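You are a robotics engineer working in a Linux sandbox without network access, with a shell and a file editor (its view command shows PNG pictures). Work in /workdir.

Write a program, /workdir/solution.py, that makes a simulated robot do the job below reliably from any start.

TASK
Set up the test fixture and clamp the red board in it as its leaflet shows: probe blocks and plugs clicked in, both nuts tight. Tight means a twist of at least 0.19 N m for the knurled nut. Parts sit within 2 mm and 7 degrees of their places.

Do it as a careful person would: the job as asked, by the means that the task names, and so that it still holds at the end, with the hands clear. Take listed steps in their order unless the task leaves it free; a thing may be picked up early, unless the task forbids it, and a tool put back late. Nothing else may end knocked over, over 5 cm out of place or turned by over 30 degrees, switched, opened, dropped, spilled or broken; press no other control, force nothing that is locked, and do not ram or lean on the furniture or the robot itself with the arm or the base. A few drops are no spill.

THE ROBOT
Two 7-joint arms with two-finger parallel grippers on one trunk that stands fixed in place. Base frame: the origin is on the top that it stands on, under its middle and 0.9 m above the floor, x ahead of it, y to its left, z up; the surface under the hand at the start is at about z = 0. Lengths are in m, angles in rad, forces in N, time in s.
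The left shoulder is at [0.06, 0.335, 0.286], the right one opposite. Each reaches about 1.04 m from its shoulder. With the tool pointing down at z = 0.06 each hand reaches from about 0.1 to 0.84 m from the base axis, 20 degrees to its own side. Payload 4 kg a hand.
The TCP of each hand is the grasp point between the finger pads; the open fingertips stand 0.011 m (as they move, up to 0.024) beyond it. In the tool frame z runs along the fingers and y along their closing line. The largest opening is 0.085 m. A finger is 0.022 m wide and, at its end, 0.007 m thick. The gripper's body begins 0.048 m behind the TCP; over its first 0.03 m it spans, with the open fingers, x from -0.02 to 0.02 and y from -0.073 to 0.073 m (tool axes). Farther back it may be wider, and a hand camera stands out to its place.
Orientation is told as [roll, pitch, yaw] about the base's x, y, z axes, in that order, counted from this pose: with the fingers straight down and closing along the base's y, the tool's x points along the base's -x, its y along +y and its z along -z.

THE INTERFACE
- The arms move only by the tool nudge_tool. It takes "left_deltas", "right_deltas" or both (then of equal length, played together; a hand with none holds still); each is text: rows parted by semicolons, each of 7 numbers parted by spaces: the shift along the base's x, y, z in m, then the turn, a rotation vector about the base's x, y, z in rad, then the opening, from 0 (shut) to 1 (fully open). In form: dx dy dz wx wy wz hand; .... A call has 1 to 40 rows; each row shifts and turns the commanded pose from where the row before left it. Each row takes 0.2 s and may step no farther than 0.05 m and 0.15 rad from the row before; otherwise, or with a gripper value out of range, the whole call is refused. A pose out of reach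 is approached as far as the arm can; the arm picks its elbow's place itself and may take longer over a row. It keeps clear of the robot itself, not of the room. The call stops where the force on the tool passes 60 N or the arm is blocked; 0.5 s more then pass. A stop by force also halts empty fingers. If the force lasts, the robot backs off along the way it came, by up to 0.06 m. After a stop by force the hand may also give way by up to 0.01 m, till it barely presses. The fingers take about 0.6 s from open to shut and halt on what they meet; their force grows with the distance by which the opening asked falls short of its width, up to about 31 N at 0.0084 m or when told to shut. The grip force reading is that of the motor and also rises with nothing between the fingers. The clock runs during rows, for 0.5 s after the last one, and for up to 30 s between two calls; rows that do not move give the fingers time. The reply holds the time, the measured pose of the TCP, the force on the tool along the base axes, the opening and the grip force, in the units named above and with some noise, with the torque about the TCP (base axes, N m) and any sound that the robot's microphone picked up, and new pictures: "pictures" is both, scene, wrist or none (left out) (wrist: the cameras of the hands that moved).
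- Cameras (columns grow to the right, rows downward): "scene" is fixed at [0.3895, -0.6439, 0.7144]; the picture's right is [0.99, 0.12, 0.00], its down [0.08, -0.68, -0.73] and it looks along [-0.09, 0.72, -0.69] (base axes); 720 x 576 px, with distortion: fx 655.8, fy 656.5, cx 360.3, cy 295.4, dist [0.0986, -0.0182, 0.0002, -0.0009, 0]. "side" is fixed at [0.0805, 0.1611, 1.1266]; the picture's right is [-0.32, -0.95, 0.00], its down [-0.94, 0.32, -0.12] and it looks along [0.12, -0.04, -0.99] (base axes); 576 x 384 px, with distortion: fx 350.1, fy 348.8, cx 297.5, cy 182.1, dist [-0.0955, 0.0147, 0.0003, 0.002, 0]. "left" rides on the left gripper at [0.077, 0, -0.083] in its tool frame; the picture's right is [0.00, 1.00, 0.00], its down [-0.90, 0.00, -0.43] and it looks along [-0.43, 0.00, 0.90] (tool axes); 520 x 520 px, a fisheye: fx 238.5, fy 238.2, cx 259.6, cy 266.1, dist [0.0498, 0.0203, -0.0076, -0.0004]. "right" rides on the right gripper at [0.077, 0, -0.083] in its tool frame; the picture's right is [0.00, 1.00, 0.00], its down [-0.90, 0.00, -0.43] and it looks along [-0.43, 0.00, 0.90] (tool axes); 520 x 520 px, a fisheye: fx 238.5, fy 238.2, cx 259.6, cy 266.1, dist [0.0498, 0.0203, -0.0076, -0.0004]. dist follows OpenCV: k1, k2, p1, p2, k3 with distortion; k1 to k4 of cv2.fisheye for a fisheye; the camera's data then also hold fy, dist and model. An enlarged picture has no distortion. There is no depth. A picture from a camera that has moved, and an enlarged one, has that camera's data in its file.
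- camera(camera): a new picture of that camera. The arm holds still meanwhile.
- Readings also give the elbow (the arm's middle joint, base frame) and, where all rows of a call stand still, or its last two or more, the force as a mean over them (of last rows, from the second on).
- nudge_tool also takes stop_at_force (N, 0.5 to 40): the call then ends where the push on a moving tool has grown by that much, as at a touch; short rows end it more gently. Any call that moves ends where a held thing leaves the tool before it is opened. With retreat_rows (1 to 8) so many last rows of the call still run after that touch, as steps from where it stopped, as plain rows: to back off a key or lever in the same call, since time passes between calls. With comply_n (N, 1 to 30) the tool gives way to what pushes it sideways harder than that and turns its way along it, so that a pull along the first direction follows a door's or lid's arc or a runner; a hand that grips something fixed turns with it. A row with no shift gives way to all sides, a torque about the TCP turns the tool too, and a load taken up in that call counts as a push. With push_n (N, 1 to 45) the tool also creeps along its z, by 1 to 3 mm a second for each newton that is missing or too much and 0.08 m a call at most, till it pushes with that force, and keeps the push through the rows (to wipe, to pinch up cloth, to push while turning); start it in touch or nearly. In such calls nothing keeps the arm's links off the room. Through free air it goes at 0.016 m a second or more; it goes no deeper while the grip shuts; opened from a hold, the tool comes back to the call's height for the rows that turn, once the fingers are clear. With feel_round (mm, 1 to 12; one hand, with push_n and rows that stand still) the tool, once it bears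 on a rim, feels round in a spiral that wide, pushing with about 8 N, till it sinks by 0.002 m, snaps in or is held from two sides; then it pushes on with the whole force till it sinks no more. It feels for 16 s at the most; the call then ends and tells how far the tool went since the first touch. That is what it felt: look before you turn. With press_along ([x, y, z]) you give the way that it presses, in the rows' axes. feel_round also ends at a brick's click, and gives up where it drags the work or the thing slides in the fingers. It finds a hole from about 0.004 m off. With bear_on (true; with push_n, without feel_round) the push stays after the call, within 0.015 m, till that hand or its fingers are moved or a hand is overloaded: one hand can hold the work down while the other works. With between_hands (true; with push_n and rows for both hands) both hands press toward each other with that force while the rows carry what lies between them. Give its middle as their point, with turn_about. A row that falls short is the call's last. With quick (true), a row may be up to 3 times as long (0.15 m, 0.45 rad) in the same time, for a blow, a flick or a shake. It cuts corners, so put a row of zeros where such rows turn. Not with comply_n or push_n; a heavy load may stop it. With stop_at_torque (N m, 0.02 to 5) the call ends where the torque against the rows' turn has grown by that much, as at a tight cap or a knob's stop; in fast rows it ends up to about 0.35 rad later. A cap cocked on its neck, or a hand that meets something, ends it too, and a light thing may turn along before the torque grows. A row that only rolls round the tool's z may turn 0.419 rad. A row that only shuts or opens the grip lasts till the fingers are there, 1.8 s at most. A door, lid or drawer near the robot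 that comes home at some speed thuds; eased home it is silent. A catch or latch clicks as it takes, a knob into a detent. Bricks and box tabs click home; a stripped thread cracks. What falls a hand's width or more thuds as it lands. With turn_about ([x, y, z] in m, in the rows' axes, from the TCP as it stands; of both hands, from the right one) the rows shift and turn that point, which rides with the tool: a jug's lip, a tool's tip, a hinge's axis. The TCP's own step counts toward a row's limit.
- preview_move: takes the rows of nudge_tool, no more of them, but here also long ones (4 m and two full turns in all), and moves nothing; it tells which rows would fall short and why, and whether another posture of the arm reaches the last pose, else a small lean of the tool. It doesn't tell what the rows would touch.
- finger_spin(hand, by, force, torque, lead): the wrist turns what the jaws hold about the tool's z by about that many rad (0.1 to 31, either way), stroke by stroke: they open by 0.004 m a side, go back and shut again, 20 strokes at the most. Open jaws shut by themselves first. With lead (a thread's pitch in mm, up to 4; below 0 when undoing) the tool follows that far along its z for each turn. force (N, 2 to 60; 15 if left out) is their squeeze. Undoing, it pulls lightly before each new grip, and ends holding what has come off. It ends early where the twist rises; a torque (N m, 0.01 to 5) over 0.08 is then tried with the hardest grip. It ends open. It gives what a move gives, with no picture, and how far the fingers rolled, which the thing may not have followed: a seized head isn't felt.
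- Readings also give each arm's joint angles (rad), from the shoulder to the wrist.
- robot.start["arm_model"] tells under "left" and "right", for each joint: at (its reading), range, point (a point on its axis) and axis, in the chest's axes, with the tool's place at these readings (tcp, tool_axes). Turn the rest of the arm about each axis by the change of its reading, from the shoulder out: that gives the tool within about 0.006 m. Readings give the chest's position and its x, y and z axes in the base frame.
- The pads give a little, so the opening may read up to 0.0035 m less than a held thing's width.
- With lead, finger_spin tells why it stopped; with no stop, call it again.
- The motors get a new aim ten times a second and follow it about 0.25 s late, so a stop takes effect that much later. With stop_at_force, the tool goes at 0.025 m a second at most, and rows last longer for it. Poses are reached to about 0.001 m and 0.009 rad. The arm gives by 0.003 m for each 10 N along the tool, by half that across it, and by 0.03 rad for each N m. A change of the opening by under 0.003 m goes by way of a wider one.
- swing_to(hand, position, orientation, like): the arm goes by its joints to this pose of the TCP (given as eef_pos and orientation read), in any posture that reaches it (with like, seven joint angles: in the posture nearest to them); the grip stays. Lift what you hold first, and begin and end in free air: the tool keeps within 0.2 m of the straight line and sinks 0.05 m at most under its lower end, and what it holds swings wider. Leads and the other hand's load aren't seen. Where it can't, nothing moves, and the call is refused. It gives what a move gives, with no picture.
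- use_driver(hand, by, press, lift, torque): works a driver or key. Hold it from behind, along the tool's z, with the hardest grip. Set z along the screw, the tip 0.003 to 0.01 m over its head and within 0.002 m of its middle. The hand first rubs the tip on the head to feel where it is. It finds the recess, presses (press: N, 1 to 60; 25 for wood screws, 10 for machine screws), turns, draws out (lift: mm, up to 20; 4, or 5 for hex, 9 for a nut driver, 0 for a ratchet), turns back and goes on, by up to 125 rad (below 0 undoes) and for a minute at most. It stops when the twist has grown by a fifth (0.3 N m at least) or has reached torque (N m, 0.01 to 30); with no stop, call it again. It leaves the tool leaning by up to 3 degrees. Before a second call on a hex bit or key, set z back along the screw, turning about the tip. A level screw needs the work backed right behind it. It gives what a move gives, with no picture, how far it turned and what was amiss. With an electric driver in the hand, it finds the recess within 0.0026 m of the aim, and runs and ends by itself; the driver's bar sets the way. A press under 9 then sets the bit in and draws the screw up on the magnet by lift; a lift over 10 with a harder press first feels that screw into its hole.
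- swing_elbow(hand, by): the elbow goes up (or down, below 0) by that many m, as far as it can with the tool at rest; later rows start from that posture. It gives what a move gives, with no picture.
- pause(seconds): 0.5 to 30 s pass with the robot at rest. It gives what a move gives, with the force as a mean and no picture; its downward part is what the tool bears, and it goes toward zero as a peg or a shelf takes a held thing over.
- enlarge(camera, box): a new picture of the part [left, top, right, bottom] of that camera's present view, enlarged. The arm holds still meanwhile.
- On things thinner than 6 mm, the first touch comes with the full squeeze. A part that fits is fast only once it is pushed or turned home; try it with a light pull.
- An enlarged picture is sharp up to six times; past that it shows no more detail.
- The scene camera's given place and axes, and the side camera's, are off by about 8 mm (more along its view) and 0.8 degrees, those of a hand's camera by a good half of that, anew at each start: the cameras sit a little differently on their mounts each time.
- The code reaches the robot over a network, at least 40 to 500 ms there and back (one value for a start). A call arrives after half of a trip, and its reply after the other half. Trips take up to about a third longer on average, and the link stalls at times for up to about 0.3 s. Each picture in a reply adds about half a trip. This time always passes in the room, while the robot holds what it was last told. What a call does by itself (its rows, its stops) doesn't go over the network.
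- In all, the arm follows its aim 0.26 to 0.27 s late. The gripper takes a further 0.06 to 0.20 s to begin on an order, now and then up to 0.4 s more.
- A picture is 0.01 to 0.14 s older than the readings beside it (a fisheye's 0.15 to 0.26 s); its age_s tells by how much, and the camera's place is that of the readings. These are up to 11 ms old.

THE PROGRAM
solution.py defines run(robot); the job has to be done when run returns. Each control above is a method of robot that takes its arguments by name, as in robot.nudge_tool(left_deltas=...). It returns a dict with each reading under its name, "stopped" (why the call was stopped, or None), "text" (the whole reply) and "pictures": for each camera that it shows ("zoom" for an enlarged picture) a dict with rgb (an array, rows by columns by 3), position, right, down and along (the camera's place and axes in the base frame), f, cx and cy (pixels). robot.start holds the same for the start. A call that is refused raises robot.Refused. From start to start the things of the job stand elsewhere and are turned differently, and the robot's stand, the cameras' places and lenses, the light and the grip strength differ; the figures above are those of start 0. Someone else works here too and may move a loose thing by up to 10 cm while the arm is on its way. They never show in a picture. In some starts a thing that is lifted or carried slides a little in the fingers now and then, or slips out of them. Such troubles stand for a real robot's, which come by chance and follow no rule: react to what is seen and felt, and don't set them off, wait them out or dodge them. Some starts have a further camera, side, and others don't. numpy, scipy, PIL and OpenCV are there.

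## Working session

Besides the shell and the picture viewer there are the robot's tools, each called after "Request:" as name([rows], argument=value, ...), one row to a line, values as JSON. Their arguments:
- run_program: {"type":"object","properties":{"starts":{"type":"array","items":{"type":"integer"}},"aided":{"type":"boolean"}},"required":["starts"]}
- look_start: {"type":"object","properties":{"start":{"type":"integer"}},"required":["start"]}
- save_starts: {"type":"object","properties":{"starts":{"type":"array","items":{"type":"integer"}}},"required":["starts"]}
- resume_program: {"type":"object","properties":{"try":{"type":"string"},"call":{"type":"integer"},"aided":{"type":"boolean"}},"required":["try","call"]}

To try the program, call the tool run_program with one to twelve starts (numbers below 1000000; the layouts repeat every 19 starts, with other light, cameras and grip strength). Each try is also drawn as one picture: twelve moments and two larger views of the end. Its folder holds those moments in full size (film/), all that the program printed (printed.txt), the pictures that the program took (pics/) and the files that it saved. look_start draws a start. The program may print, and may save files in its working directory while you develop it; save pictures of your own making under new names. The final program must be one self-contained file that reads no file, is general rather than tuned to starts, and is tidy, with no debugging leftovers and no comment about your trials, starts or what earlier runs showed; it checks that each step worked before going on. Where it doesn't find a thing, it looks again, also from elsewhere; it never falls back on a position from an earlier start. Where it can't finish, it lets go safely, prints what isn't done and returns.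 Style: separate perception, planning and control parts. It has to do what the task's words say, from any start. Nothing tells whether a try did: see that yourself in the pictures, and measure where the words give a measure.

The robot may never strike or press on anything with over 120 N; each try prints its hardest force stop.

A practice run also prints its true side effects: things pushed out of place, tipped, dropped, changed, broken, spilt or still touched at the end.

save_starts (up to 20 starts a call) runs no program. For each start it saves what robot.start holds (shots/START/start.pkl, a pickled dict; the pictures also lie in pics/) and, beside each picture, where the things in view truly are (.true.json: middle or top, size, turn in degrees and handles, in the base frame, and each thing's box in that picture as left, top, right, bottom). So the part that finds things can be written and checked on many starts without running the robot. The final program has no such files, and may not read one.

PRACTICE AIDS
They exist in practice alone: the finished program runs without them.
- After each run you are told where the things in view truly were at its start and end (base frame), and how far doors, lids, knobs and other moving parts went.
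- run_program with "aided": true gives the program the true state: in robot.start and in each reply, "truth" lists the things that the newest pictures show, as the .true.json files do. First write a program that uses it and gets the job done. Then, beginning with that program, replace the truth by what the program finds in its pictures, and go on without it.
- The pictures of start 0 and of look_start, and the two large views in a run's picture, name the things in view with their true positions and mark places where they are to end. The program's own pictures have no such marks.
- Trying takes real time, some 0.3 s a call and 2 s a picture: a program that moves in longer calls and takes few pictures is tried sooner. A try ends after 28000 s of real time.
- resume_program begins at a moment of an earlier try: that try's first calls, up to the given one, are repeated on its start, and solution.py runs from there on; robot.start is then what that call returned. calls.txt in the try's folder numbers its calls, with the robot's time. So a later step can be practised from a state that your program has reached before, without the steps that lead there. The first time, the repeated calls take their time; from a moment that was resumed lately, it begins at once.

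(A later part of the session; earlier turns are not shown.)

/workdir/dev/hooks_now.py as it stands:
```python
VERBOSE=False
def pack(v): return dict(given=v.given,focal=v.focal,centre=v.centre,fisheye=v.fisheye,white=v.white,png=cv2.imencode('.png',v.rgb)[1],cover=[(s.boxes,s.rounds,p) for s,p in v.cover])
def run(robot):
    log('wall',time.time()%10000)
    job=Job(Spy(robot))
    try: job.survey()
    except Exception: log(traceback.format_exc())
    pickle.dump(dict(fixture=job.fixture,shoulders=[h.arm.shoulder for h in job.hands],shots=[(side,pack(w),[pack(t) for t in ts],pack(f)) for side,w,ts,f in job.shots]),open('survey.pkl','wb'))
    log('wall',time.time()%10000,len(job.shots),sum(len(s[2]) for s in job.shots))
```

```bash
cd /workdir && cat src/e_plan.py
```

```text
# ======================================================================================================================
# Planning: the arm's reach, room for the hand, grips and routes
# ======================================================================================================================

UPPER_ARM, FOREARM, HAND = 0.4208, 0.3143, 0.3095
FULL_OPENING, HALF_PAD, PAD_LENGTH = 0.085, 0.011, 0.036
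PLAY_TO_TAKE, PLAY_TO_LEAVE = 9 * MM, 5 * MM
HOVER, STANDOFF, LOOKOUT = 0.05, 0.012, 0.3
ROW_SHIFT, ROW_TURN = 0.04, 0.13
TOOL_DOWN = np.diag([1.0, -1.0, -1.0])
CAMERA = frame([0.077, 0, -0.083], turn(-0.4462 * Y) @ turn(Z * np.pi / 2))
BENCH = Shape(boxes=[(0, 0, -500, 0, 5000, 5000)], pitch=5000)
# The part of the bench that is surveyed, about the fixture's y.  The room beyond it is taken to be occupied.
WORK_AREA = np.array([(-0.07, -0.48, 0), (0.66, 0.48, 0)])
BEYOND = Shape(boxes=[(700, 900 * a, 0, 400, 1000, 600) for a in SIDES] + [(1000, 0, 0, 400, 440, 2400)], pitch=5000)
MAST = Shape(rounds=[(0, 0, 0, 110, 72), (-30, 0, 0, 800, 45)], pitch=50)
OWN_BASE, OTHER_BASE = (Shape(rounds=[(0, 0, 0, 220, 48), (0, 0, 220, top, 62)], pitch=50) for top in (340, 450))
LINKS = [Shape(rounds=[(0, 0, -50, length / MM + 50, 55)], pitch=50) for length in (UPPER_ARM, FOREARM, HAND)]
HAND_BULK = Shape(rounds=[(0, 0, -170, 25, 105)], pitch=50)


def fingertip(width):
    """How far the fingertips stand beyond the TCP at this opening."""
    return np.sqrt(0.0575 ** 2 - (width / 2 - 0.0055) ** 2) - 0.033


def fingers(width):
    """The pieces of the gripper that stand in its own camera's view, in the tool's frame."""
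    half, tip = width / 2 / MM, fingertip(width) / MM
    return Shape(boxes=[(0, 0, -100, -48, 42, 150)]
                 + [(0, a * (half + 6.5), tip - 43, tip, 22.5, 13.5) for a in SIDES]
                 + [(0, a * (half + 16), -70, tip - 37, 40, 40) for a in SIDES], pitch=50)


OPEN_FINGERS = fingers(FULL_OPENING)


def hand_balls(width, held=None):
    """Balls that fill the hand and what it holds, in the tool's frame: rows of x, y, z, radius and the wanted margin."""
    half, tip = width / 2 / MM, fingertip(width) / MM
    balls = [(0, 0, -68, 22, 12), (-38, 0, -97, 19, 15), (52, 0, -100, 19, 15), (83, 0, -97, 22, 15)]
    balls += [(0, 0, z, 40, 18) for z in (-125, -165, -205)] + [(0, 0, z, 53, 20) for z in (-260, -310)]
    for a in SIDES:
        balls += [(x, a * (half + 3.5), tip - back, 3.5, 1.5) for x in (-7.5, 0, 7.5) for back in (3.5, 10)]
        balls += [(x, a * (half + 6.5), tip - back, 6.5, 3) for x in (-5, 5) for back in (12, 20, 28, 36)]
        balls += [(x, a * (half + 18), tip - 50, 13, 5) for x in (-4, 4)]
        balls += [(0, a * (half / 2 + 35), -52, 18, 10), (0, a * 48, -77, 21, 12), (60, a * 26, -150, 23, 15)]
    balls = np.array(balls) * MM
    if held is None:
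        return balls
    shape, in_hand = held
    points = apply(in_hand, shape.points[::max(1, len(shape.points) // 40)])
    return np.vstack([balls, np.c_[points, np.tile([0, 0.015], (len(points), 1))]])


def carried(poses, points):
    """The points of the tool's frame at each of the poses."""
    return points @ poses[:, :3, :3].transpose(0, 2, 1) + poses[:, None, :3, 3]


def room(solids, centres, radii, margins):
    """The least clearance of each set of balls from the solids, as a share of the wanted margin."""
    clearance = np.full(centres.shape[:-1], np.inf)
    for shape, pose in solids:
        near = np.linalg.norm(centres - apply(pose, shape.middle), axis=-1) < shape.reach + radii + 3 * margins
        if near.any():
            distance = shape.distance(apply(inverse(pose), centres[near])) - np.broadcast_to(radii, near.shape)[near]
            clearance[near] = np.minimum(clearance[near], distance)
    return (clearance / margins).min(-1)


class Arm:
    """An arm with its elbow up.  Its state is its wrist's pan, radius and height, and the tool's lean (two) and spin."""

    # The hard and the comfortable range of the upper arm's lift, the elbow's bend and the wrist's twist, bend and roll.
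    LIMITS = np.array([(0.04, 0.25, 1.6, 2.0), (0.22, 0.55, 2.3, 2.48), (-2.0, -1.3, 1.3, 2.0), (0.12, 0.4, 1.75, 1.98),
                       (-2.9, -2.5, 2.5, 2.9)]).T

    def __init__(self, shoulder):
        self.shoulder = shoulder

    def joints(self, poses):
        """The pan, and the five angles that LIMITS lists, for each of the poses."""
        wrist = poses[:, :3, 3] - HAND * poses[:, :3, 2] - self.shoulder
        pan = heading(wrist)
        bend = np.arccos(np.clip(((wrist ** 2).sum(1) - UPPER_ARM ** 2 - FOREARM ** 2) / (2 * UPPER_ARM * FOREARM), -1, 1))
        lift = (np.arctan2(np.hypot(wrist[:, 0], wrist[:, 1]), wrist[:, 2])
                - np.arctan2(FOREARM * np.sin(bend), UPPER_ARM + FOREARM * np.cos(bend)))
        tool = Rotation.from_euler("ZY", np.c_[pan, lift + bend]).inv().as_matrix() @ poses[:, :3, :3]
        return pan, np.c_[lift, bend, heading(tool[:, :, 2]), np.arccos(np.clip(tool[:, 2, 2], -1, 1)),
                          np.arctan2(-tool[:, 2, 1], tool[:, 2, 0])]

    def strain(self, poses):
        """How far the joints leave their comfortable range: 1 is the hard limit."""
        angles = self.joints(poses)[1]
        lowest, low, high, highest = self.LIMITS
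        return np.maximum((low - angles) / (low - lowest), (angles - high) / (highest - high)).clip(0).max(1)

    def elbows(self, poses):
        pan, angles = self.joints(poses)
        lift = angles[:, 0]
        return self.shoulder + UPPER_ARM * np.c_[np.sin(lift) * np.cos(pan), np.sin(lift) * np.sin(pan), np.cos(lift)]

    def solids(self, pose, elbow=None):
        """This arm as an obstacle to the other one."""
        elbow = self.elbows(pose[None])[0] if elbow is None else elbow
        points = [self.shoulder, elbow, apply(pose, -HAND * Z), pose[:3, 3]]
        return [(HAND_BULK, pose)] + [(link, frame(a, turn_onto(Z, unit(b - a))))
                                      for link, a, b in zip(LINKS, points, points[1:])]

    def room(self, poses, balls, solids):
        elbows, wrists = self.elbows(poses)[:, None], carried(poses, -HAND * Z[None])
        shares = np.array([0.25, 0.5, 0.75])[:, None]
        links = np.hstack([elbows + shares * 0.7 * (self.shoulder - elbows), elbows, elbows + shares * (wrists - elbows)])
        sizes = np.vstack([balls[:, 3:], np.tile([0.055, 0.05], (links.shape[1], 1))])
        return room(solids, np.hstack([carried(poses, balls[:, :3]), links]), *sizes.T)

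    def cost(self, poses, balls, solids):
        """The cost of standing at each of the poses: infinite where the arm cannot or the hand has no room."""
        strain = self.strain(poses)
        cost = np.where(strain < 1, strain ** 2, np.inf)
        if (strain < 1).any():
            free = self.room(poses[strain < 1], balls, solids)
            cost[strain < 1] += np.where(free > 0.15, 2 * (1 - free).clip(0) ** 2, np.inf)
        return cost

    def state(self, pose):
        wrist = apply(pose, -HAND * Z) - self.shoulder
        rotation = turn(-heading(wrist) * Z) @ pose[:3, :3]
        lean = turn_onto(-Z, rotation[:, 2])
        return np.r_[heading(wrist), np.hypot(*wrist[:2]), wrist[2], turn_vector(lean)[:2], heading(lean.T @ rotation[:, 0])]

    def poses(self, states):
        pan, radius, height, lean_x, lean_y, spin = states.T
        poses = np.tile(np.eye(4), (len(states), 1, 1))
        poses[:, :3, :3] = (Rotation.from_rotvec(np.outer(pan, Z)) * Rotation.from_rotvec(np.c_[lean_x, lean_y, 0 * pan])
                            * Rotation.from_rotvec(np.outer(spin, Z))).as_matrix() @ TOOL_DOWN
        poses[:, :3, 3] = self.shoulder + np.c_[radius * np.cos(pan), radius * np.sin(pan), height] + HAND * poses[:, :3, 2]
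        return poses

    def aloft(self, pans, radii, spins):
        """Poses with the tool pointing down, high enough to clear all that stands on the bench."""
        return self.poses(np.array([(pan, radius, LOOKOUT + HAND - self.shoulder[2], 0, 0, spin)
                                    for pan, radius, spin in itertools.product(pans, radii, spins)]))

    def path(self, stops):
        """Poses one row apart through the states.  The upper arm leans no less on the way than at its ends."""
        stops = np.array(stops)
        states = np.vstack([np.linspace(a, b, 25) for a, b in zip(stops, stops[1:])])
        lift = min(self.LIMITS[1, 0], *self.joints(self.poses(stops[[0, -1]]))[1][:, 0])
        farthest = max(0.715, *np.hypot(*stops[[0, -1], 1:3].T))
        rise = states[:, 2] - UPPER_ARM * np.cos(lift)
        states[:, 1] = np.clip(states[:, 1], UPPER_ARM * np.sin(lift) + np.sqrt((FOREARM ** 2 - rise ** 2).clip(0)),
                               np.sqrt(farthest ** 2 - states[:, 2] ** 2))
        poses = self.poses(states)
        shifts = np.linalg.norm(np.diff(poses[:, :3, 3], axis=0), axis=1)
        turns = Rotation.from_matrix(poses[1:, :3, :3] @ poses[:-1, :3, :3].transpose(0, 2, 1)).magnitude()
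        rows = np.r_[0, np.cumsum(np.maximum(shifts / ROW_SHIFT, turns / ROW_TURN) + 1e-9)]
        marks = np.linspace(0, rows[-1], int(rows[-1]) + 2)[1:]
        return self.poses(np.array([np.interp(marks, rows, column) for column in states.T]).T)

    def route(self, start, goal, balls, solids):
        """The cheapest way up, across and down from the start to the goal, or None."""
        best, least = None, np.inf
        balls = np.c_[balls[:, :4], balls[:, 4].clip(0.025)]
        tight = self.room(np.array([start, goal]), balls, solids)
        for height, detour in itertools.product((0, 0.1, 0.135, 0.17, 0.21, 0.27, 0.34), (False, True)):
            up, down = (self.state(shifted(pose, Z * max(0.025 * (1 - min(free, 1)), height - pose[2, 3])))
                        for pose, free in zip((start, goal), tight))
            across = [np.r_[up[0], 0.42, up[2:]], np.r_[down[0], 0.42, down[2:]]] if detour else []
            poses = self.path([self.state(start), up, *across, down, self.state(goal)])
            between = (poses + np.vstack([start[None], poses[:-1]])) / 2
            free = self.room(np.vstack([poses, between]), balls, solids)
            cost = 0.03 * len(poses) + 3 * ((1 - free).clip(0) ** 2).sum() + (self.strain(poses) ** 2).mean()
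            if free.min() >= min(0.3, *tight) - 0.05 and cost < least:
                best, least = poses, cost
        return best


def equals(kind, pose):
    """The poses in which a part of this kind lies as it does in the given one."""
    return np.array([pose @ frame(rotation=turn(Z * 2 * np.pi * k / kind.yaws)) for k in range(kind.yaws)])


@dataclass
class Grip:
    """The tool's pose in the part's frame, the width between the pads, the opening before, and how poor the grip is.

    short is how far above its seat the part has to be let go, because the fingers reach so far down on it.
    """
    tool: np.ndarray
    width: float
    opening: float
    cost: float
    short: float


def faces(kind, up, endwise):
    """The ways to close on a part: the closing line, the thickness, points of the face that the pads meet, and a cost."""
    foot, top, length, width = np.array(kind.hold) * MM
    if kind.round:
        ways = [(turn(Z * (heading(up) + k * np.pi / 12)) @ X, width, 0, 0) for k in range(24)]
    else:
        ways = [(a * Y, width, min(length, 16 * MM), 0) for a in SIDES]
        ways += [(a * X, length, min(width, 16 * MM), 0.3) for a in SIDES if kind is not PLATE]
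    for closing, thickness, span, cost in ways:
        yield closing, thickness, np.array([u * np.cross(Z, closing) + z * Z for z in np.linspace(foot, top, 9)
                                            for u in np.linspace(-span / 2, span / 2, 7)]), cost
    if endwise:
        for a in SIDES:
            yield a * Z, np.ptp(kind.shape.hull[:, 2]), kind.shape.middle + grid(3 * MM, 1.5 * MM), 0.5


def pad_place(face, across, back, floors, offsets):
    """Where the fingertips cover most of the face and stay above the floors, which are (up, level) pairs.

    Returns the middle of the fingertips' edge and the share of the face that the pads cover.
    """
    tips = face.mean(0) + np.outer(offsets, across)
    depths = [(tips @ up - HALF_PAD * abs(across @ up) - level) / (back @ up) for up, level in floors]
    tips -= np.outer(np.min(depths, axis=0), back)
    away = face - tips[:, None]
    shares = (np.clip((HALF_PAD - np.abs(away @ across)) / (3 * MM), 0, 1) * np.clip(away @ back / (3 * MM), 0, 1)).mean(1)
    best = np.argmax(shares - 4 * np.abs(offsets))
    return tips[best], shares[best]


def grips(kind, pose, goal, seating, cramped):
    """The grips by which a part can be taken from its pose and be seated, or else be laid down, as in the goal.

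    For a cramped place there are also grips with less play, off the middle, and high enough to clear a tray.
    """
    ups = pose[2, :3], goal[2, :3]
    short = 4 * MM if seating and kind in (PIN, POST) and ups[0][2] < 0.7 else 0
    floors = [(up, (kind.shape.hull @ up).min() + 1.2 * MM) for up in ups]
    if seating or ups[0][2] > 0.7:
        floors.append((Z, kind.floor * MM - short))
    centred = seating and kind is NUT
    manners = [(floors, np.zeros(1) if centred else np.arange(-5, 6) * 2 * MM)]
    if cramped:
        manners += [(floors, np.array([a * 6 * MM])) for a in SIDES if not centred]
        manners += [(floors + [(ups[0], (TRAY + 1.5) * MM - pose[2, 3])], manners[0][1])]
    for closing, thickness, face, cost in faces(kind, ups[0], kind.round and max(abs(up[2]) for up in ups) < 0.3):
        if abs(closing @ ups[0]) > (0.45 if abs(ups[0][2]) > 0.8 else 0.2) or abs(closing @ ups[1]) > 0.2:
            continue
        for lean in [0] if centred else np.radians(np.arange(-63, 64, 9)):
            back = turn(closing * lean) @ unit(ups[1] - (ups[1] @ closing) * closing)
            across, leans = np.cross(back, closing), np.arccos(np.clip([back @ up for up in ups], -1, 1))
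            for manner in manners if leans.max() < 1.12 else []:
                tip, share = pad_place(face, across, back, *manner)
                tool = frame(tip + fingertip(thickness) * back, np.array([across, closing, -back]).T)
                flaws = cost + 0.6 * leans[0] ** 2 + 1.2 * leans[1] ** 2 + 2 * (1 - share) ** 2
                if share > 0.2:
                    yield Grip(tool, thickness, thickness + PLAY_TO_TAKE, flaws, short)
                if share > 0.2 and cramped:
                    yield Grip(tool, thickness, thickness + PLAY_TO_LEAVE, flaws + 0.4, short)


@dataclass
class Transfer:
    """How an arm takes a part from where it lies to a goal, which is its seat or else a place on the bench."""
    arm: Arm
    seating: bool
    grip: Grip
    pick: np.ndarray
    goal: np.ndarray
    cost: float


def stop_cost(arm, poses, width, rise, solids):
    """The cost of coming down from the height rise to each of the poses, with the fingers opened to this width."""
    above = poses.copy()
    above[:, 2, 3] += rise
    strain = arm.strain(above)
    return arm.cost(poses, hand_balls(width), solids) + np.where(strain < 1, 0.5 * strain ** 2, np.inf)


def plan_transfer(arm, choices, kind, pose, goals, solids, seating, failed):
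    """The cheapest transfer of a part, by one of the grips, to one of the goals, which differ by their yaw; or None.

    Picks like those that have failed cost more.
    """
    picks = np.array([pose @ grip.tool for grip in choices])
    costs = np.array([grip.cost + sum(other is arm and gap(pick, before)[1] < 0.4 for other, before in failed)
                      for grip, pick in zip(choices, picks)])
    for opening in {grip.opening for grip in choices}:
        same = np.array([grip.opening == opening for grip in choices])
        costs[same] += stop_cost(arm, picks[same], opening, HOVER, solids)
    best, rise = None, max(0.025, kind.entry * MM + STANDOFF)
    for k in np.argsort(costs):
        if costs[k] >= (best.cost if best else np.inf):
            break
        grip = choices[k]
        places = goals @ shifted(grip.tool, grip.short * Z)
        totals = costs[k] + stop_cost(arm, places, grip.width + PLAY_TO_LEAVE, rise, solids)
        totals += 0.03 * np.abs(arm.joints(places)[1][:, 4] - arm.joints(picks[[k]])[1][0, 4])
        if totals.min() < (best.cost if best else np.inf):
            best = Transfer(arm, seating, grip, picks[k], goals[totals.argmin()], totals.min())
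    return best


def viewpoints(arm, target, distance, solids):
    """Tool poses whose camera looks straight at the target from this distance, and their costs."""
    leans = [0 * Z] + [size * turn(Z * k * np.pi / 4) @ X for size in (0.3, 0.6, 0.85) for k in range(8)]
    poses, costs = [], []
    for lean, k in itertools.product(leans, range(12)):
        rotation = turn(lean) @ turn(Z * k * np.pi / 6) @ TOOL_DOWN
        sight = rotation @ CAMERA[:3, 2]
        if sight[2] < -0.6:
            poses.append(frame(target - distance * sight - rotation @ CAMERA[:3, 3], rotation))
            costs.append(0.5 * lean @ lean)
    poses = np.array(poses)
    costs = costs + arm.cost(poses, hand_balls(FULL_OPENING), solids)
    return poses[np.isfinite(costs)], costs[np.isfinite(costs)]


def sight(pose, places, solids):
    """How well, from 0 to 1, the camera of a hand at this pose sees each of the places."""
    camera = pose @ CAMERA
    eye = camera[:3, 3]
    distances = np.linalg.norm(places - eye, axis=1)
    seen = (places - eye) @ camera[:3, 2] > 0.56 * distances
    for shape, place in [*solids, (OPEN_FINGERS, pose)]:
        back = inverse(place)
        seen &= ~shape.hides(apply(back, places), apply(back, eye), margin=0.01)
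    return seen * np.clip((0.64 - distances) / 0.15, 0, 1)


def choose_lookouts(poses, places, solids, times, used):
    """The indices of a few poses that together see each place so many times, from other sides than the used eyes."""
    sights = np.array([sight(pose, places, solids) for pose in poses])
    eyes = (poses @ CAMERA)[:, :3, 3]
    wanted, chosen = np.minimum(times, sights.sum(0)), []
    while len(chosen) < 8:
        fresh = np.ones(len(poses))
        for eye in used:
            fresh *= 1 - 0.5 * np.exp(-(np.linalg.norm(eyes - eye, axis=1) / 0.06) ** 2)
        for k in chosen:
            fresh *= 1 - np.exp(-(np.linalg.norm(eyes - eyes[k], axis=1) / 0.1) ** 2)
        gains = fresh * (np.minimum(sights, wanted) * (1 + wanted)).mean(1)
        if gains.max() < 0.1:
            break
        chosen.append(gains.argmax())
        wanted = (wanted - sights[chosen[-1]]).clip(0)
    return chosen


class World:
    """What is known of the bench, and the plans that follow from it."""

    def __init__(self, arms, fixture):
        self.arms, self.fixture, self.middle = arms, fixture, frame(fixture[1, 3] * Y)
        self.area = apply(self.middle, WORK_AREA)
        self.parts = leaflet_steps()
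        self.furnishings = [(BENCH, frame(0.22 * Z))]
        self.doubts = []

    def seat(self, part):
        return self.fixture @ part.home

    def things(self, but=None):
        """The fixture and the parts as (shape, pose) pairs."""
        return [(FIXTURE, self.fixture)] + [(part.kind.shape, self.seat(part) if part.seated else part.pose)
                                            for part in self.parts if part is not but and part.pose is not None]

    def body(self, arm=None):
        return [(MAST, np.eye(4))] + [(OWN_BASE if each is arm else OTHER_BASE, frame(each.shoulder * [1, 1, 0]))
                                      for each in self.arms]

    def solids(self, arm, but=None):
        """All that an arm has to keep clear of, except for the other arm's links, which can make way."""
        return [(BENCH, np.eye(4)), (BEYOND, self.middle)] + self.body(arm) + self.furnishings + self.things(but)

    def lost(self):
        return [part for part in self.parts if part.pose is None]

    def lose(self, part, place):
        part.pose, part.place, part.fast, part.seated = None, place, False, False

    def note(self, sightings):
        """Gives each lost part the best sighting of its sort."""
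        for sighting in sightings:
            part = next((part for part in self.lost() if part.sort == sighting.sort), None)
            if part and distance_from(self.things(), apply(sighting.pose, part.kind.core)) > 1 * MM:
                part.pose = sighting.pose

    def transfer(self, part, pose, goals, seating, but, busy=None):
        """The cheapest transfer by either arm, or None.  It costs a little to change from the busy arm to the other."""
        for cramped in (False, True):
            choices = list(grips(part.kind, pose, goals[0], seating, cramped))
            plans = [plan_transfer(arm, choices, part.kind, pose, goals, self.solids(arm, but), seating, part.failed_grips)
                     for arm in self.arms]
            best = min(filter(None, plans), key=lambda plan: plan.cost + 0.25 * (plan.arm is not busy), default=None)
            if best and best.cost < 1:
                break
        return best

    def spots(self, part):
        """A few free places on the bench, well apart and near the fixture, on which to lay a part down."""
        places = Chart((0.16, -0.34), (0.54, 0.3), 0.02).points(0.008).reshape(-1, 3) + self.middle[:3, 3]
        space = distance_from(self.body() + self.furnishings + self.things(part), places) - part.kind.shape.reach
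        merits = np.minimum(space, 0.06) - 0.1 * length_of(places - self.fixture[:3, 3]) - (space < 0)
        for _ in range(5):
            best = places[merits.argmax()]
            yield best[:2]
            merits[length_of(places - best) < 0.09] -= 1

    def detour(self, part, busy):
        """The cost of going by way of the bench, and the first transfer for that.

        The part is stood upright there if it can be.  Otherwise it is laid on its side, or just moved to a freer place.
        """
        kind, plans = part.kind, []
        for rest in (np.eye(3), ON_SIDE[0])[:1 + (tilt(part.pose) > 0.8)]:
            for spot, yaw in itertools.product(self.spots(part), (0, np.pi / 2)[:2 - kind.round]):
                yaws = yaw + np.arange(0, 6.28, np.pi / (12 if kind.round else 1))
                goals = np.array([kind.shape.resting(turn(each * Z) @ rest, *spot) for each in yaws])
                first = self.transfer(part, part.pose, goals, False, part, busy)
                if first:
                    second = self.transfer(part, first.goal, equals(kind, self.seat(part)), True, part)
                    plans.append((first.cost + (second.cost if second else 5), first))
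                    if plans[-1][0] < 1.2:
                        break
            if plans:
                break
        return min(plans, key=lambda plan: plan[0], default=(np.inf, None))

    def plan(self, part, busy):
        """The next transfer of a part, or None.  Of two like parts, each gets the seat that suits it better."""
        def direct(target, source):
            return self.transfer(target, source.pose, equals(target.kind, self.seat(target)), True, source, busy)

        def cost(plan):
            return plan.cost if plan else 10

        best = direct(part, part)
        for twin in self.parts:
            if twin is not part and twin.sort == part.sort and twin.pose is not None and not twin.seated and not part.fast:
                swapped = direct(part, twin)
                if cost(swapped) + cost(direct(twin, part)) < cost(best) + cost(direct(twin, twin)) - 0.3:
                    best, part.pose, twin.pose = swapped, twin.pose, part.pose
        if cost(best) > 3:
            total, detour = self.detour(part, busy)
            if total + 1 < (best.cost if best else np.inf):
                return detour
        return best
```

```bash
cd /workdir && cat src/d_find.py; cat dev/hooks.py; cat dev/hooks_truth0.py; cat tr.py
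```

```text
# ======================================================================================================================
# Perception: measuring the fixture and the parts
# ======================================================================================================================

LIKELY, SURE = 0.27, 0.5


class Chart:
    """A grid of places on the bench between two corners: its rows follow x and its columns y."""

    def __init__(self, low, high, pitch):
        self.low, self.high, self.pitch = np.array(low[:2]), np.array(high[:2]), pitch
        self.shape = tuple(((self.high - self.low) / pitch).astype(int) + 1)

    def places(self, cells, level=0.0):
        flat = self.low + np.asarray(cells) * self.pitch
        return np.concatenate([flat, np.full_like(flat[..., :1], level)], -1)

    def points(self, level=0.0):
        return self.places(np.moveaxis(np.indices(self.shape), 0, -1), level)

    def raised(self, image, eye, level):
        """An image of the chart as seen from the eye, redrawn for things at this level."""
        scale, foot = eye[2] / (eye[2] - level), (eye[:2] - self.low) / self.pitch
        warp = np.c_[scale * np.eye(2), (1 - scale) * foot[::-1]]
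        return cv2.warpAffine(image, warp, self.shape[::-1], flags=cv2.INTER_LINEAR | cv2.WARP_INVERSE_MAP)


def matches(hsv, colour):
    hue, tolerance, *limits = COLOURS[colour]
    within = (hsv[..., 1:] >= limits[::2]) & (hsv[..., 1:] <= limits[1::2])
    return within.all(-1) & (np.abs((hsv[..., 0] - hue + 180) % 360 - 180) <= tolerance)


def spot_fixture(views):
    """The fixture's rough pose, from the colours of its deck and its ledge, and how well they match."""
    chart = Chart((0, -0.7), (0.8, 0.95), 5 * MM)
    patch = Chart((-0.14, -0.14), (0.1401, 0.1401), chart.pitch).points()
    best = Fit(np.eye(4))
    for view in views:
        points = chart.points(0.03)
        hsv, shown = view.colours(points), view.shows(points)
        deck, ledge = ((matches(hsv, colour) & shown).astype(np.float32) for colour in ("deck", "ledge"))
        for yaw in np.radians(np.arange(0, 360, 6)):
            x, y, _ = np.moveaxis(patch @ turn(yaw * Z), -1, 0)
            on_deck, on_ledge = (abs(x) < 0.107) & (abs(y - 0.018) < 0.058), (abs(x) < 0.11) & (abs(y + 0.063) < 0.022)
            score = (cv2.filter2D(deck, -1, (on_deck - 0.5 * ~on_deck) / on_deck.sum())
                     + cv2.filter2D(ledge, -1, on_ledge / on_ledge.sum())) / 2
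            if score.max() > best.score:
                best = Fit(frame(chart.places(np.unravel_index(score.argmax(), score.shape)), turn(yaw * Z)), score.max())
    return best


def around(shape, pose, margin):
    """The corners of a level box that holds the shape with this margin."""
    points = apply(pose, shape.hull)
    return np.array(list(itertools.product(*zip(points.min(0) - margin * (X + Y), points.max(0) + margin * (X + Y)))))


def sought(views, shape, pose, steps, grain, yaws=(0,)):
    """The pose, turned by one of the yaws and shifted by one of the steps, in which the shape matches the views best."""
    poses = [nudged(shape, pose, np.r_[0, 0, 0, 0, 0, yaw]) for yaw in yaws]
    scores = np.array([slide(views, shape, turned, steps, grain) for turned in poses])
    best, step = np.unravel_index(scores.argmax(), scores.shape)
    return shifted(poses[best], steps[step])


def overhead(wide, tiles, chart):
    """One view, as of a camera that looks straight down on the chart, from the enlarged tiles of a wide picture.

    Each tile has its own exposure, which is matched to that of the wide picture.
    """
    eye, size = wide.eye, chart.shape[::-1]
    total, weights = np.zeros((*chart.shape, 3), np.float32), np.zeros(chart.shape, np.float32)
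    corners = np.array([(0.2, 0.2), (0.2, 0.8), (0.8, 0.8), (0.8, 0.2)], np.float32) * len(wide.rgb)
    spots = np.moveaxis(np.mgrid[10:len(wide.rgb):8, 10:len(wide.rgb):8], 0, -1).astype(float)
    ramp = np.minimum(np.arange(len(wide.rgb)), np.arange(len(wide.rgb))[::-1]).clip(0, 25).astype(np.float32)
    for tile in tiles:
        own, seen = tile.sample(tile.rgb, spots) + 1.0, wide.sample(wide.rgb, wide.project(eye + tile.rays(spots))) + 1.0
        bright = (seen.min(-1) >= np.percentile(seen.min(-1), 60)) & (seen.max(-1) > 0.4 * wide.white.max())
        gain = np.median((seen / own)[bright], axis=0) if bright.any() else np.ones(3)
        cells = (tile.on_level(corners, 0)[:, :2] - chart.low) / chart.pitch
        warp = cv2.getPerspectiveTransform(corners, cells[:, ::-1].astype(np.float32))
        weight = cv2.warpPerspective(np.minimum.outer(ramp, ramp), warp, size)
        total += cv2.warpPerspective(tile.rgb * gain.astype(np.float32), warp, size) * weight[..., None]
        weights += weight
    cy, cx = (eye[:2] - chart.low) / chart.pitch
    picture = {"position": eye, "right": Y, "down": X, "along": -Z, "f": eye[2] / chart.pitch, "cx": cx, "cy": cy,
               "rgb": (total / (weights[..., None] + 1e-6)).clip(0, 255).astype(np.uint8)}
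    return View(picture, cover=wide.cover, white=wide.white, filled=weights > 4)


def fit_fixture(views, pose, reach):
    """The fixture's pose on the bench, starting within reach of the given one."""
    if reach > 3 * MM:
        pose = sought(views, FIXTURE, pose, grid(reach, reach / 8), reach / 8)
    return refine(views, FIXTURE, pose, np.array([reach, reach, 1 * MM, 0.003, 0.003, 5 * reach]), 3 * MM)


def calibrate(groups, fixture):
    """From one group of views of the fixture for each camera: how the cameras sit on their mounts, the fixture's pose,
    and how many of the views showed it."""
    def unpack(values):
        mounts = [frame(v[:3] * 4 * MM, turn(v[3:] * 0.007)) for v in values[3:].reshape(-1, 6)]
        return mounts, frame(fixture[:3, 3] * [1, 1, 0] + [*values[:2] * 0.02, 0], turn(Z * values[2] * 0.1) @ fixture[:3, :3])

    def misses(values):
        mounts, pose = unpack(values)
        return np.concatenate([values] + [o.moved(o.view.pose @ inverse(o.view.given @ mounts[k]) @ pose) * weight
                                          for k, o, weight in seen])

    values = np.zeros(3 + 6 * len(groups))
    for reach in (20 * MM, 6 * MM):
        (mounts, pose), seen = unpack(values), []
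        for k, view in [(k, view) for k, group in enumerate(groups) for view in group]:
            view.pose = view.given @ mounts[k]
            start = sought([view], FIXTURE, pose, grid(reach, reach / 8), reach / 8, np.arange(-2, 3) * reach)
            fit = refine([view], FIXTURE, start, np.array([0.005, 0.005, 0.005, 0.01, 0.01, 0.03]), 4 * MM)
            if fit.score > 0.5 and fit.count > 0.4 * len(FIXTURE.points):
                outline = Outline(view, FIXTURE, fit.pose)
                seen.append((k, outline, view.pixel_size(pose[:3, 3]) / (0.3 * MM) * np.sqrt(6 / len(outline.points))))
        values = least_squares(misses, values, loss="soft_l1", f_scale=2).x
    return (*unpack(values), len(seen))


def fit_loose(views, kind, pose, reach):
    """The pose of a loose part, starting within reach of the given one.  It is taken to lie flat if that fits as well."""
    shape, spin = kind.shape, 0 if kind.round else 0.1
    start = sought(views, shape, pose, grid(reach, 1 * MM), 1 * MM) if reach else pose
    if shape.reach > 0.05:
        start = refine(views, shape, start, np.array([0.005, 0.005, 0.008, 0.15, 0.15, 0.1]), 8 * MM).pose
    free = refine(views, shape, start, np.array([0.003, 0.003, 0.003, 0.1, 0.1, spin]), 2.5 * MM, pose[:3, :3])
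    up = free.pose[2, :3]
    rest = unit(up * [1, 1, 0]) if kind.round and abs(up[2]) < 0.7 else np.sign(up) * (np.abs(up) == np.abs(up).max())
    flat = shape.resting(free.pose[:3, :3] @ turn_onto(rest, up), *apply(free.pose, shape.middle)[:2])
    if gap(flat, free.pose)[0] < 4 * MM:
        flat = refine(views, shape, flat, np.array([0.002, 0.002, 0.001, 0, 0, 0.05 if rest[2] < 0.7 else spin]), 1.5 * MM)
        if flat.score > free.score - 0.08:
            return Fit(shape.resting(flat.pose[:3, :3], *apply(flat.pose, shape.middle)[:2]), flat.score, flat.count)
    return free


def colour_share(views, kind, colour, pose):
    """How much of a part at this pose has the colour."""
    foot, top, length, width = np.array(kind.hold) * MM
    inside = np.array(list(itertools.product((-0.28, 0, 0.28), repeat=3)))
    points = inside * [0.17, 0.09, 0] if kind is BOARD else kind.core + inside * [length, width, top - foot]
    points = apply(pose, points)
    found = [matches(view.colours(points), colour)[view.shows(points)] for view in views]
    return np.concatenate([[False], *found]).mean()


def placings(views, kind, rotation, seed, grain, count):
    """The (score, pose) pairs, well apart, in which a part with this rotation matches the views best near the seed."""
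    pose = frame(seed - rotation @ kind.core, rotation)
    level = apply(pose, kind.shape.hull)[:, 2].min()
    levels = (0, TRAY * MM) if level < 0.02 else (0, level - 3 * MM, level + 3 * MM)
    flat = grid(7 * grain, grain)
    steps = np.vstack([flat + (other - level) * Z for other in levels])
    scores = slide(views[:3], kind.shape, pose, steps, grain) * (1 - 0.1 * (length_of(steps[:, :2]) / (7 * grain)) ** 2)
    for _ in range(count):
        best = scores.argmax()
        yield scores[best], shifted(pose, steps[best])
        scores[length_of(steps[:, :2] - steps[best, :2]) < 3 * grain] = 0


def recognise(views, kind, colour, seed):
    """The best fit of a part near the seed, in any of the ways in which it can lie.  Its colour counts in its score."""
    large = kind.shape.reach > 0.05
    grain, best = 3 * MM if large else 1.6 * MM, Fit(np.eye(4))
    for way in ("standing", "lying", "leaning"):
        if way == "leaning":
            rotations = [pose[:3, :3] @ turn(0.25 * side * axis) for side in SIDES for axis in (X, Y) if best.score > 0.2
                         for pose in (best.pose, best.pose @ frame(rotation=turn(np.pi * Z)))[:1 + (kind.yaws == 1)]]
        else:
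            rotations = [turn(yaw * Z) @ rest for rest in (kind.rests if way == "lying" else [np.eye(3)])
                         for yaw in np.arange(0, 6.28 / (kind.yaws if abs(rest[2, 2]) > 0.5 else 1), np.pi / (24 if large else 10))]
        trials = [trial for rotation in rotations
                  for trial in placings(views, kind, rotation, seed, grain, 3 if len(rotations) < 3 else 1)]
        for score, pose in sorted(trials, key=lambda trial: -trial[0])[:3]:
            share = 0.5 + 0.5 * min(1, colour_share(views, kind, colour, pose) / 0.6)
            if 1.4 * score * share > max(best.score, LIKELY):
                fit = fit_loose(views, kind, pose, 0)
                best = max(best, Fit(fit.pose, fit.score * share, fit.count), key=lambda f: f.score)
        if best.score > (SURE if way == "standing" else (SURE + LIKELY) / 2):
            break
    return best


def confirm(views, kind, colour, pose):
    """The fit of a part in close views, where it is thought to have this pose.  It may lie the other way round."""
    best = fit_loose(views, kind, pose, 8 * MM)
    if best.score < SURE:
        best = max(best, recognise(views, kind, colour, apply(pose, kind.core)), key=lambda fit: fit.score)
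    core, level = apply(best.pose, kind.core), apply(best.pose, kind.shape.hull)[:, 2].min()
    for axis in {BOARD: [Z], PLATE: [], SLEEVE: []}.get(kind, [X, Y]):
        flipped = kind.shape.resting(best.pose[:3, :3] @ turn(np.pi * axis), 0, 0, level)
        other = fit_loose(views, kind, shifted(flipped, (core - apply(flipped, kind.core)) * [1, 1, 0]), 0)
        if other.score > best.score + 0.03:
            best = other
    if COLOURS[colour][2] > 0.2 and colour_share(views, kind, colour, best.pose) < 0.2:
        best.score = 0.0
    return best


def fit_held(view, kind, pose, tool, sag):
    """The pose of a held part.  It can have shifted or turned between the pads, and sunk by about sag."""
    level = unit(tool[:3, 1] * [1, 1, 0])
    axes = np.array([np.cross(level, Z), level, Z]).T
    freedom = np.array([0.002, 0.001, sag, 0.005, 0.03, 0.005])
    fit = refine([view], kind.shape, pose, freedom, 2.5 * MM, axes)
    if fit.score < SURE:
        steps = np.arange(-12, 13)[:, None] * MM * axes[:, 0]
        starts = [sought([view], kind.shape, frame(tool[:3, 3], turn(level * swing)) @ shifted(pose, -tool[:3, 3]), steps, 1 * MM)
                  for swing in np.arange(-3, 4) * 0.1]
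        fit = max(fit, *(refine([view], kind.shape, start, freedom, 2.5 * MM, axes) for start in starts), key=lambda f: f.score)
    return fit


def fit_seated(view, kind, fixture, seat):
    """The fit of a part that is to be in its seat.  The seat and the fitted pose are in the fixture's frame."""
    seen = fit_fixture([view], fixture, 2 * MM).pose
    freedom = np.array([0.0005, 0.0005, 0.003, 0.02, 0.02, 0 if kind.round else 0.005])
    fit = refine([view], kind.shape, seen @ seat, freedom, 2.5 * MM)
    return Fit(inverse(seen) @ fit.pose, fit.score, fit.count)
"""development hooks, exec'd after the program: logging, overlays, checkpoints, truth-based survey"""
import time,pickle,re,sys,os,json,traceback
sys.path[:0]=['/workdir/dev','/workdir']
np.set_printoptions(precision=2,suppress=True,linewidth=170)
_out=open('out.txt','w',buffering=1); _t0=time.time(); _S={'n':0,'t':0,'k':0}
def log(*a): print(f"[{_S['n']} {_S['t']:.0f}s]",*a,file=_out)
def mm(v): return np.round(np.asarray(v)*1000,1)
def dpose(a,b): return f"{mm(a[:3,3]-b[:3,3])} {np.round(np.degrees(turn_vector(a[:3,:3]@b[:3,:3].T)),1)}"
_plain=re.compile(r"^(t|(left|right)_(eef_pos|orientation|contact_force|torque|grip_width|gripper_force|joint angles|elbow|mean force)|chest \w+|(left|right) joints allow.*):")
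class Spy:
    def __init__(s,r): s.r=r; s.start=r.start; s.Refused=r.Refused; s.truth=r.start.get('truth')
    def __getattr__(s,name):
        f=getattr(s.r,name)
        def call(**kw):
            _S['n']+=1
            r=f(**kw); _S['t']=r.get('t',_S['t'])
            if r.get('truth'): s.truth=r['truth']
            if name not in('enlarge','camera'):
                side=kw.get('hand') or ('left' if 'left_deltas' in kw else 'right')
                extra=[l for l in r['text'].split('\n') if not _plain.match(l)]
                o={k:v for k,v in kw.items() if 'deltas' not in k}
                if VERBOSE or extra or r['stopped']:
                    n=kw.get(side+'_deltas','').count(';')+1
                    log('   ',name[:6],side[0],n,o or '',mm(r.get(side+'_eef_pos',0)),'F',r.get(side+'_contact_force'),'w',r.get(side+'_grip_width'),*( [r.get(side+'_joint angles')] if n>6 or extra else []),' | '.join(extra).replace('; the commanded pose is now the measured one',''))
            return r
        return call
def overlay(tag,views,shape,pose):
    for v in views:
        im=np.clip((v.rgb/255.)**0.7*270,0,255).astype(np.uint8)
        for u in Outline(v,shape,pose).pixels: cv2.circle(im,(int(u[0]*16),int(u[1]*16)),14,(0,255,0),-1,cv2.LINE_AA,4)
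        _S['k']+=1; cv2.imwrite(f"o{_S['k']:03d}_{tag}.jpg",im[...,::-1])
def wrap(owner,name,after=None,before=None):
    f=owner[name] if isinstance(owner,dict) else getattr(owner,name)
    def g(*a,**k):
        if before: before(*a,**k)
        r=f(*a,**k)
        if after: after(r,*a,**k)
        return r
    if isinstance(owner,dict): owner[name]=g
    else: setattr(owner,name,g)
G=globals()
exec(open('/workdir/dev/hooks_now.py').read())
VERBOSE=False
wrap(G,'fit_loose',lambda r,views,kind,pose,reach:(log('loose',round(r.score,2),r.count,dpose(r.pose,pose)),overlay('loose',views,kind.shape,r.pose)))
wrap(G,'fit_held',lambda r,view,kind,pose,tool:(log('held',round(r.score,2),r.count,dpose(inverse(tool)@r.pose,inverse(tool)@pose)),overlay('held',[view],kind.shape,r.pose)))
wrap(G,'fit_fixture',lambda r,views,pose,reach:(log('fixture',round(r.score,2),r.count,dpose(r.pose,pose)),overlay('fix',views,FIXTURE,r.pose)))
wrap(G,'calibrate',lambda r,views,f:(log('calib',mm(r[0][:3,3]),mm(turn_vector(r[0][:3,:3])),dpose(r[1],f),r[2]),[(setattr(v,'pose',v.given@r[0]),log('  view',round((q:=refine([v],FIXTURE,r[1],np.array([.002,.002,.002,.005,.005,.01]))).score,2),dpose(q.pose,r[1]))) for v in views],overlay('cal',views,FIXTURE,r[1])))
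wrap(Job,'plan',lambda r,job,part:log('PLAN',part.name,r[0].side,round(r[1].cost,2),'lean',round(np.degrees(np.arccos(-r[1].grip.tool[2,2]))),'w',mm(r[1].grip.width)))
wrap(Job,'seat_part',lambda r,job,hand,part,tr:log('SEATED',part.name,'depth',mm(job.depth),'check',round(r.score,2),mm(r.pose[:3,3]-job.seat(part)[:3,3]),f'real {time.time()-_t0:.0f}'))
def checkpoint(job,part):
    keep={k:v for k,v in job.__dict__.items() if k not in('robot','hands','parts','last_hand','solids')}
    hands=[{k:v for k,v in h.__dict__.items() if k in('mount','calibrated','opening')} for h in job.hands]
    pickle.dump(dict(keep=keep,hands=hands,parts=[(p.pose,p.seated) for p in job.parts],start=_S['start']),open(f"ck{_S['n']}.pkl",'wb')); log('CHECKPOINT',part.name)
def _plainclutter(job): return job
wrap(Job,'fit',before=checkpoint)
KN={'plug':PLUG,'nut':NUT,'pin':PIN,'plate':PLATE,'block':BLOCK,'board':BOARD,'sleeve':SLEEVE,'post':POST}
def tpose(t,shape):
    R=turn(Z*np.radians(t['yaw'])); return shape.resting(R,*t['centre'][:2],t['foot_top_z'][0]+(0.005 if t['tilt'] else 0))
def survey0(job):
    os.chdir('/workdir'); from tr import truth; T=truth(0); os.chdir(_cwd)
    F=[t for t in T if 'fixture' in t['name']][0]; job.fixture=frame([*F['centre'][:2],0],turn(Z*np.radians(F['yaw'])))
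    order={'red':0.499,'yellow':0.242,'blue':0.213,'orange':0.078}
    for p in job.parts:
        c=[t for t in T if KN.get(t['name'].split()[-1]) is p.kind and (p.kind is not BLOCK or t['centre'][0]==order[p.colour])]
        if c: T.remove(c[0]); p.pose=tpose(c[0],p.kind.shape)
    job.parts[-1].pose=frame([0.176,-0.139,0],turn(Z*np.radians(-60)))
_cwd=os.getcwd()
LEAF=Shape(boxes=[(0,150,-6,0,421,300)],pitch=50); BIN=Shape(boxes=[(0,0,0,130,170,250)],pitch=50)
def run(robot):
    spy=Spy(robot)
    if 'arm_model' not in robot.start or robot.start['t']>0:
        ck=pickle.load(open(RESUME,'rb')); _S['n']=int(re.findall(r'ck(\d+)',RESUME)[0]); now=robot.start; spy.start=ck['start']
        job=Job(spy); job.__dict__.update(ck['keep']); r=robot.pause(seconds=0.5); _S['n']+=1
        for h,d in zip(job.hands,ck['hands']): h.__dict__.update(d); h.read(r)
        for p,(pose,seated) in zip(job.parts,ck['parts']): p.pose,p.seated=pose,seated
    else:
        job=Job(spy); survey0(job)
    _S['start']=spy.start
    clutter=[(LEAF,frame([0.577,0.098,0],turn(Z*np.radians(-87.5))@turn(X*np.pi/3))),(BIN,frame([0.43,-0.42,0]))]
    job.solids=lambda hand,but=None,f=job.solids: f(hand,but)+clutter
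    job.__dict__.pop('x',None)
    try: job.work()
    except Exception: log(traceback.format_exc())

def _b(h,*a,**k): _S['before']=h.pose
wrap(Hand,'look',lambda r,h,*a,**k: log('look',h.side,dpose(h.pose,_S['before']),mm(turn_vector(h.pose[:3,:3]@_S['before'][:3,:3].T)),h.reply[h.side+'_orientation']),_b)
import json,glob,pickle,numpy as np
def truth(s):
    T={}
    for f in glob.glob(f'shots/{s}/pics/*.true.json'):
        for t in json.load(open(f))['things']:
            T[(t['name'],tuple(t['centre']))]=t
    return sorted(T.values(),key=lambda t:t['name'])
if __name__=='__main__':
  for s in range(19):
    d=pickle.load(open(f'shots/{s}/start.pkl','rb'))
    print('==',s,'L',d['left_eef_pos'],'R',d['right_eef_pos'],'sh',np.round(np.array(d['arm_model']['left']['point'][0])+d['chest position'],3),np.round(np.array(d['arm_model']['right']['point'][0])+d['chest position'],3))
    print('; '.join(f"{t['name'].split()[-1]} {int(t['centre'][0]*1000)},{int(t['centre'][1]*1000)},{int(t['centre'][2]*1000)}"+(f" y{int(t['yaw'])}" if t['name'].split()[-1] in('fixture','board','plate') else '')+(f" TILT{t['tilt']}" if t['tilt'] else '') for t in truth(s)))
```

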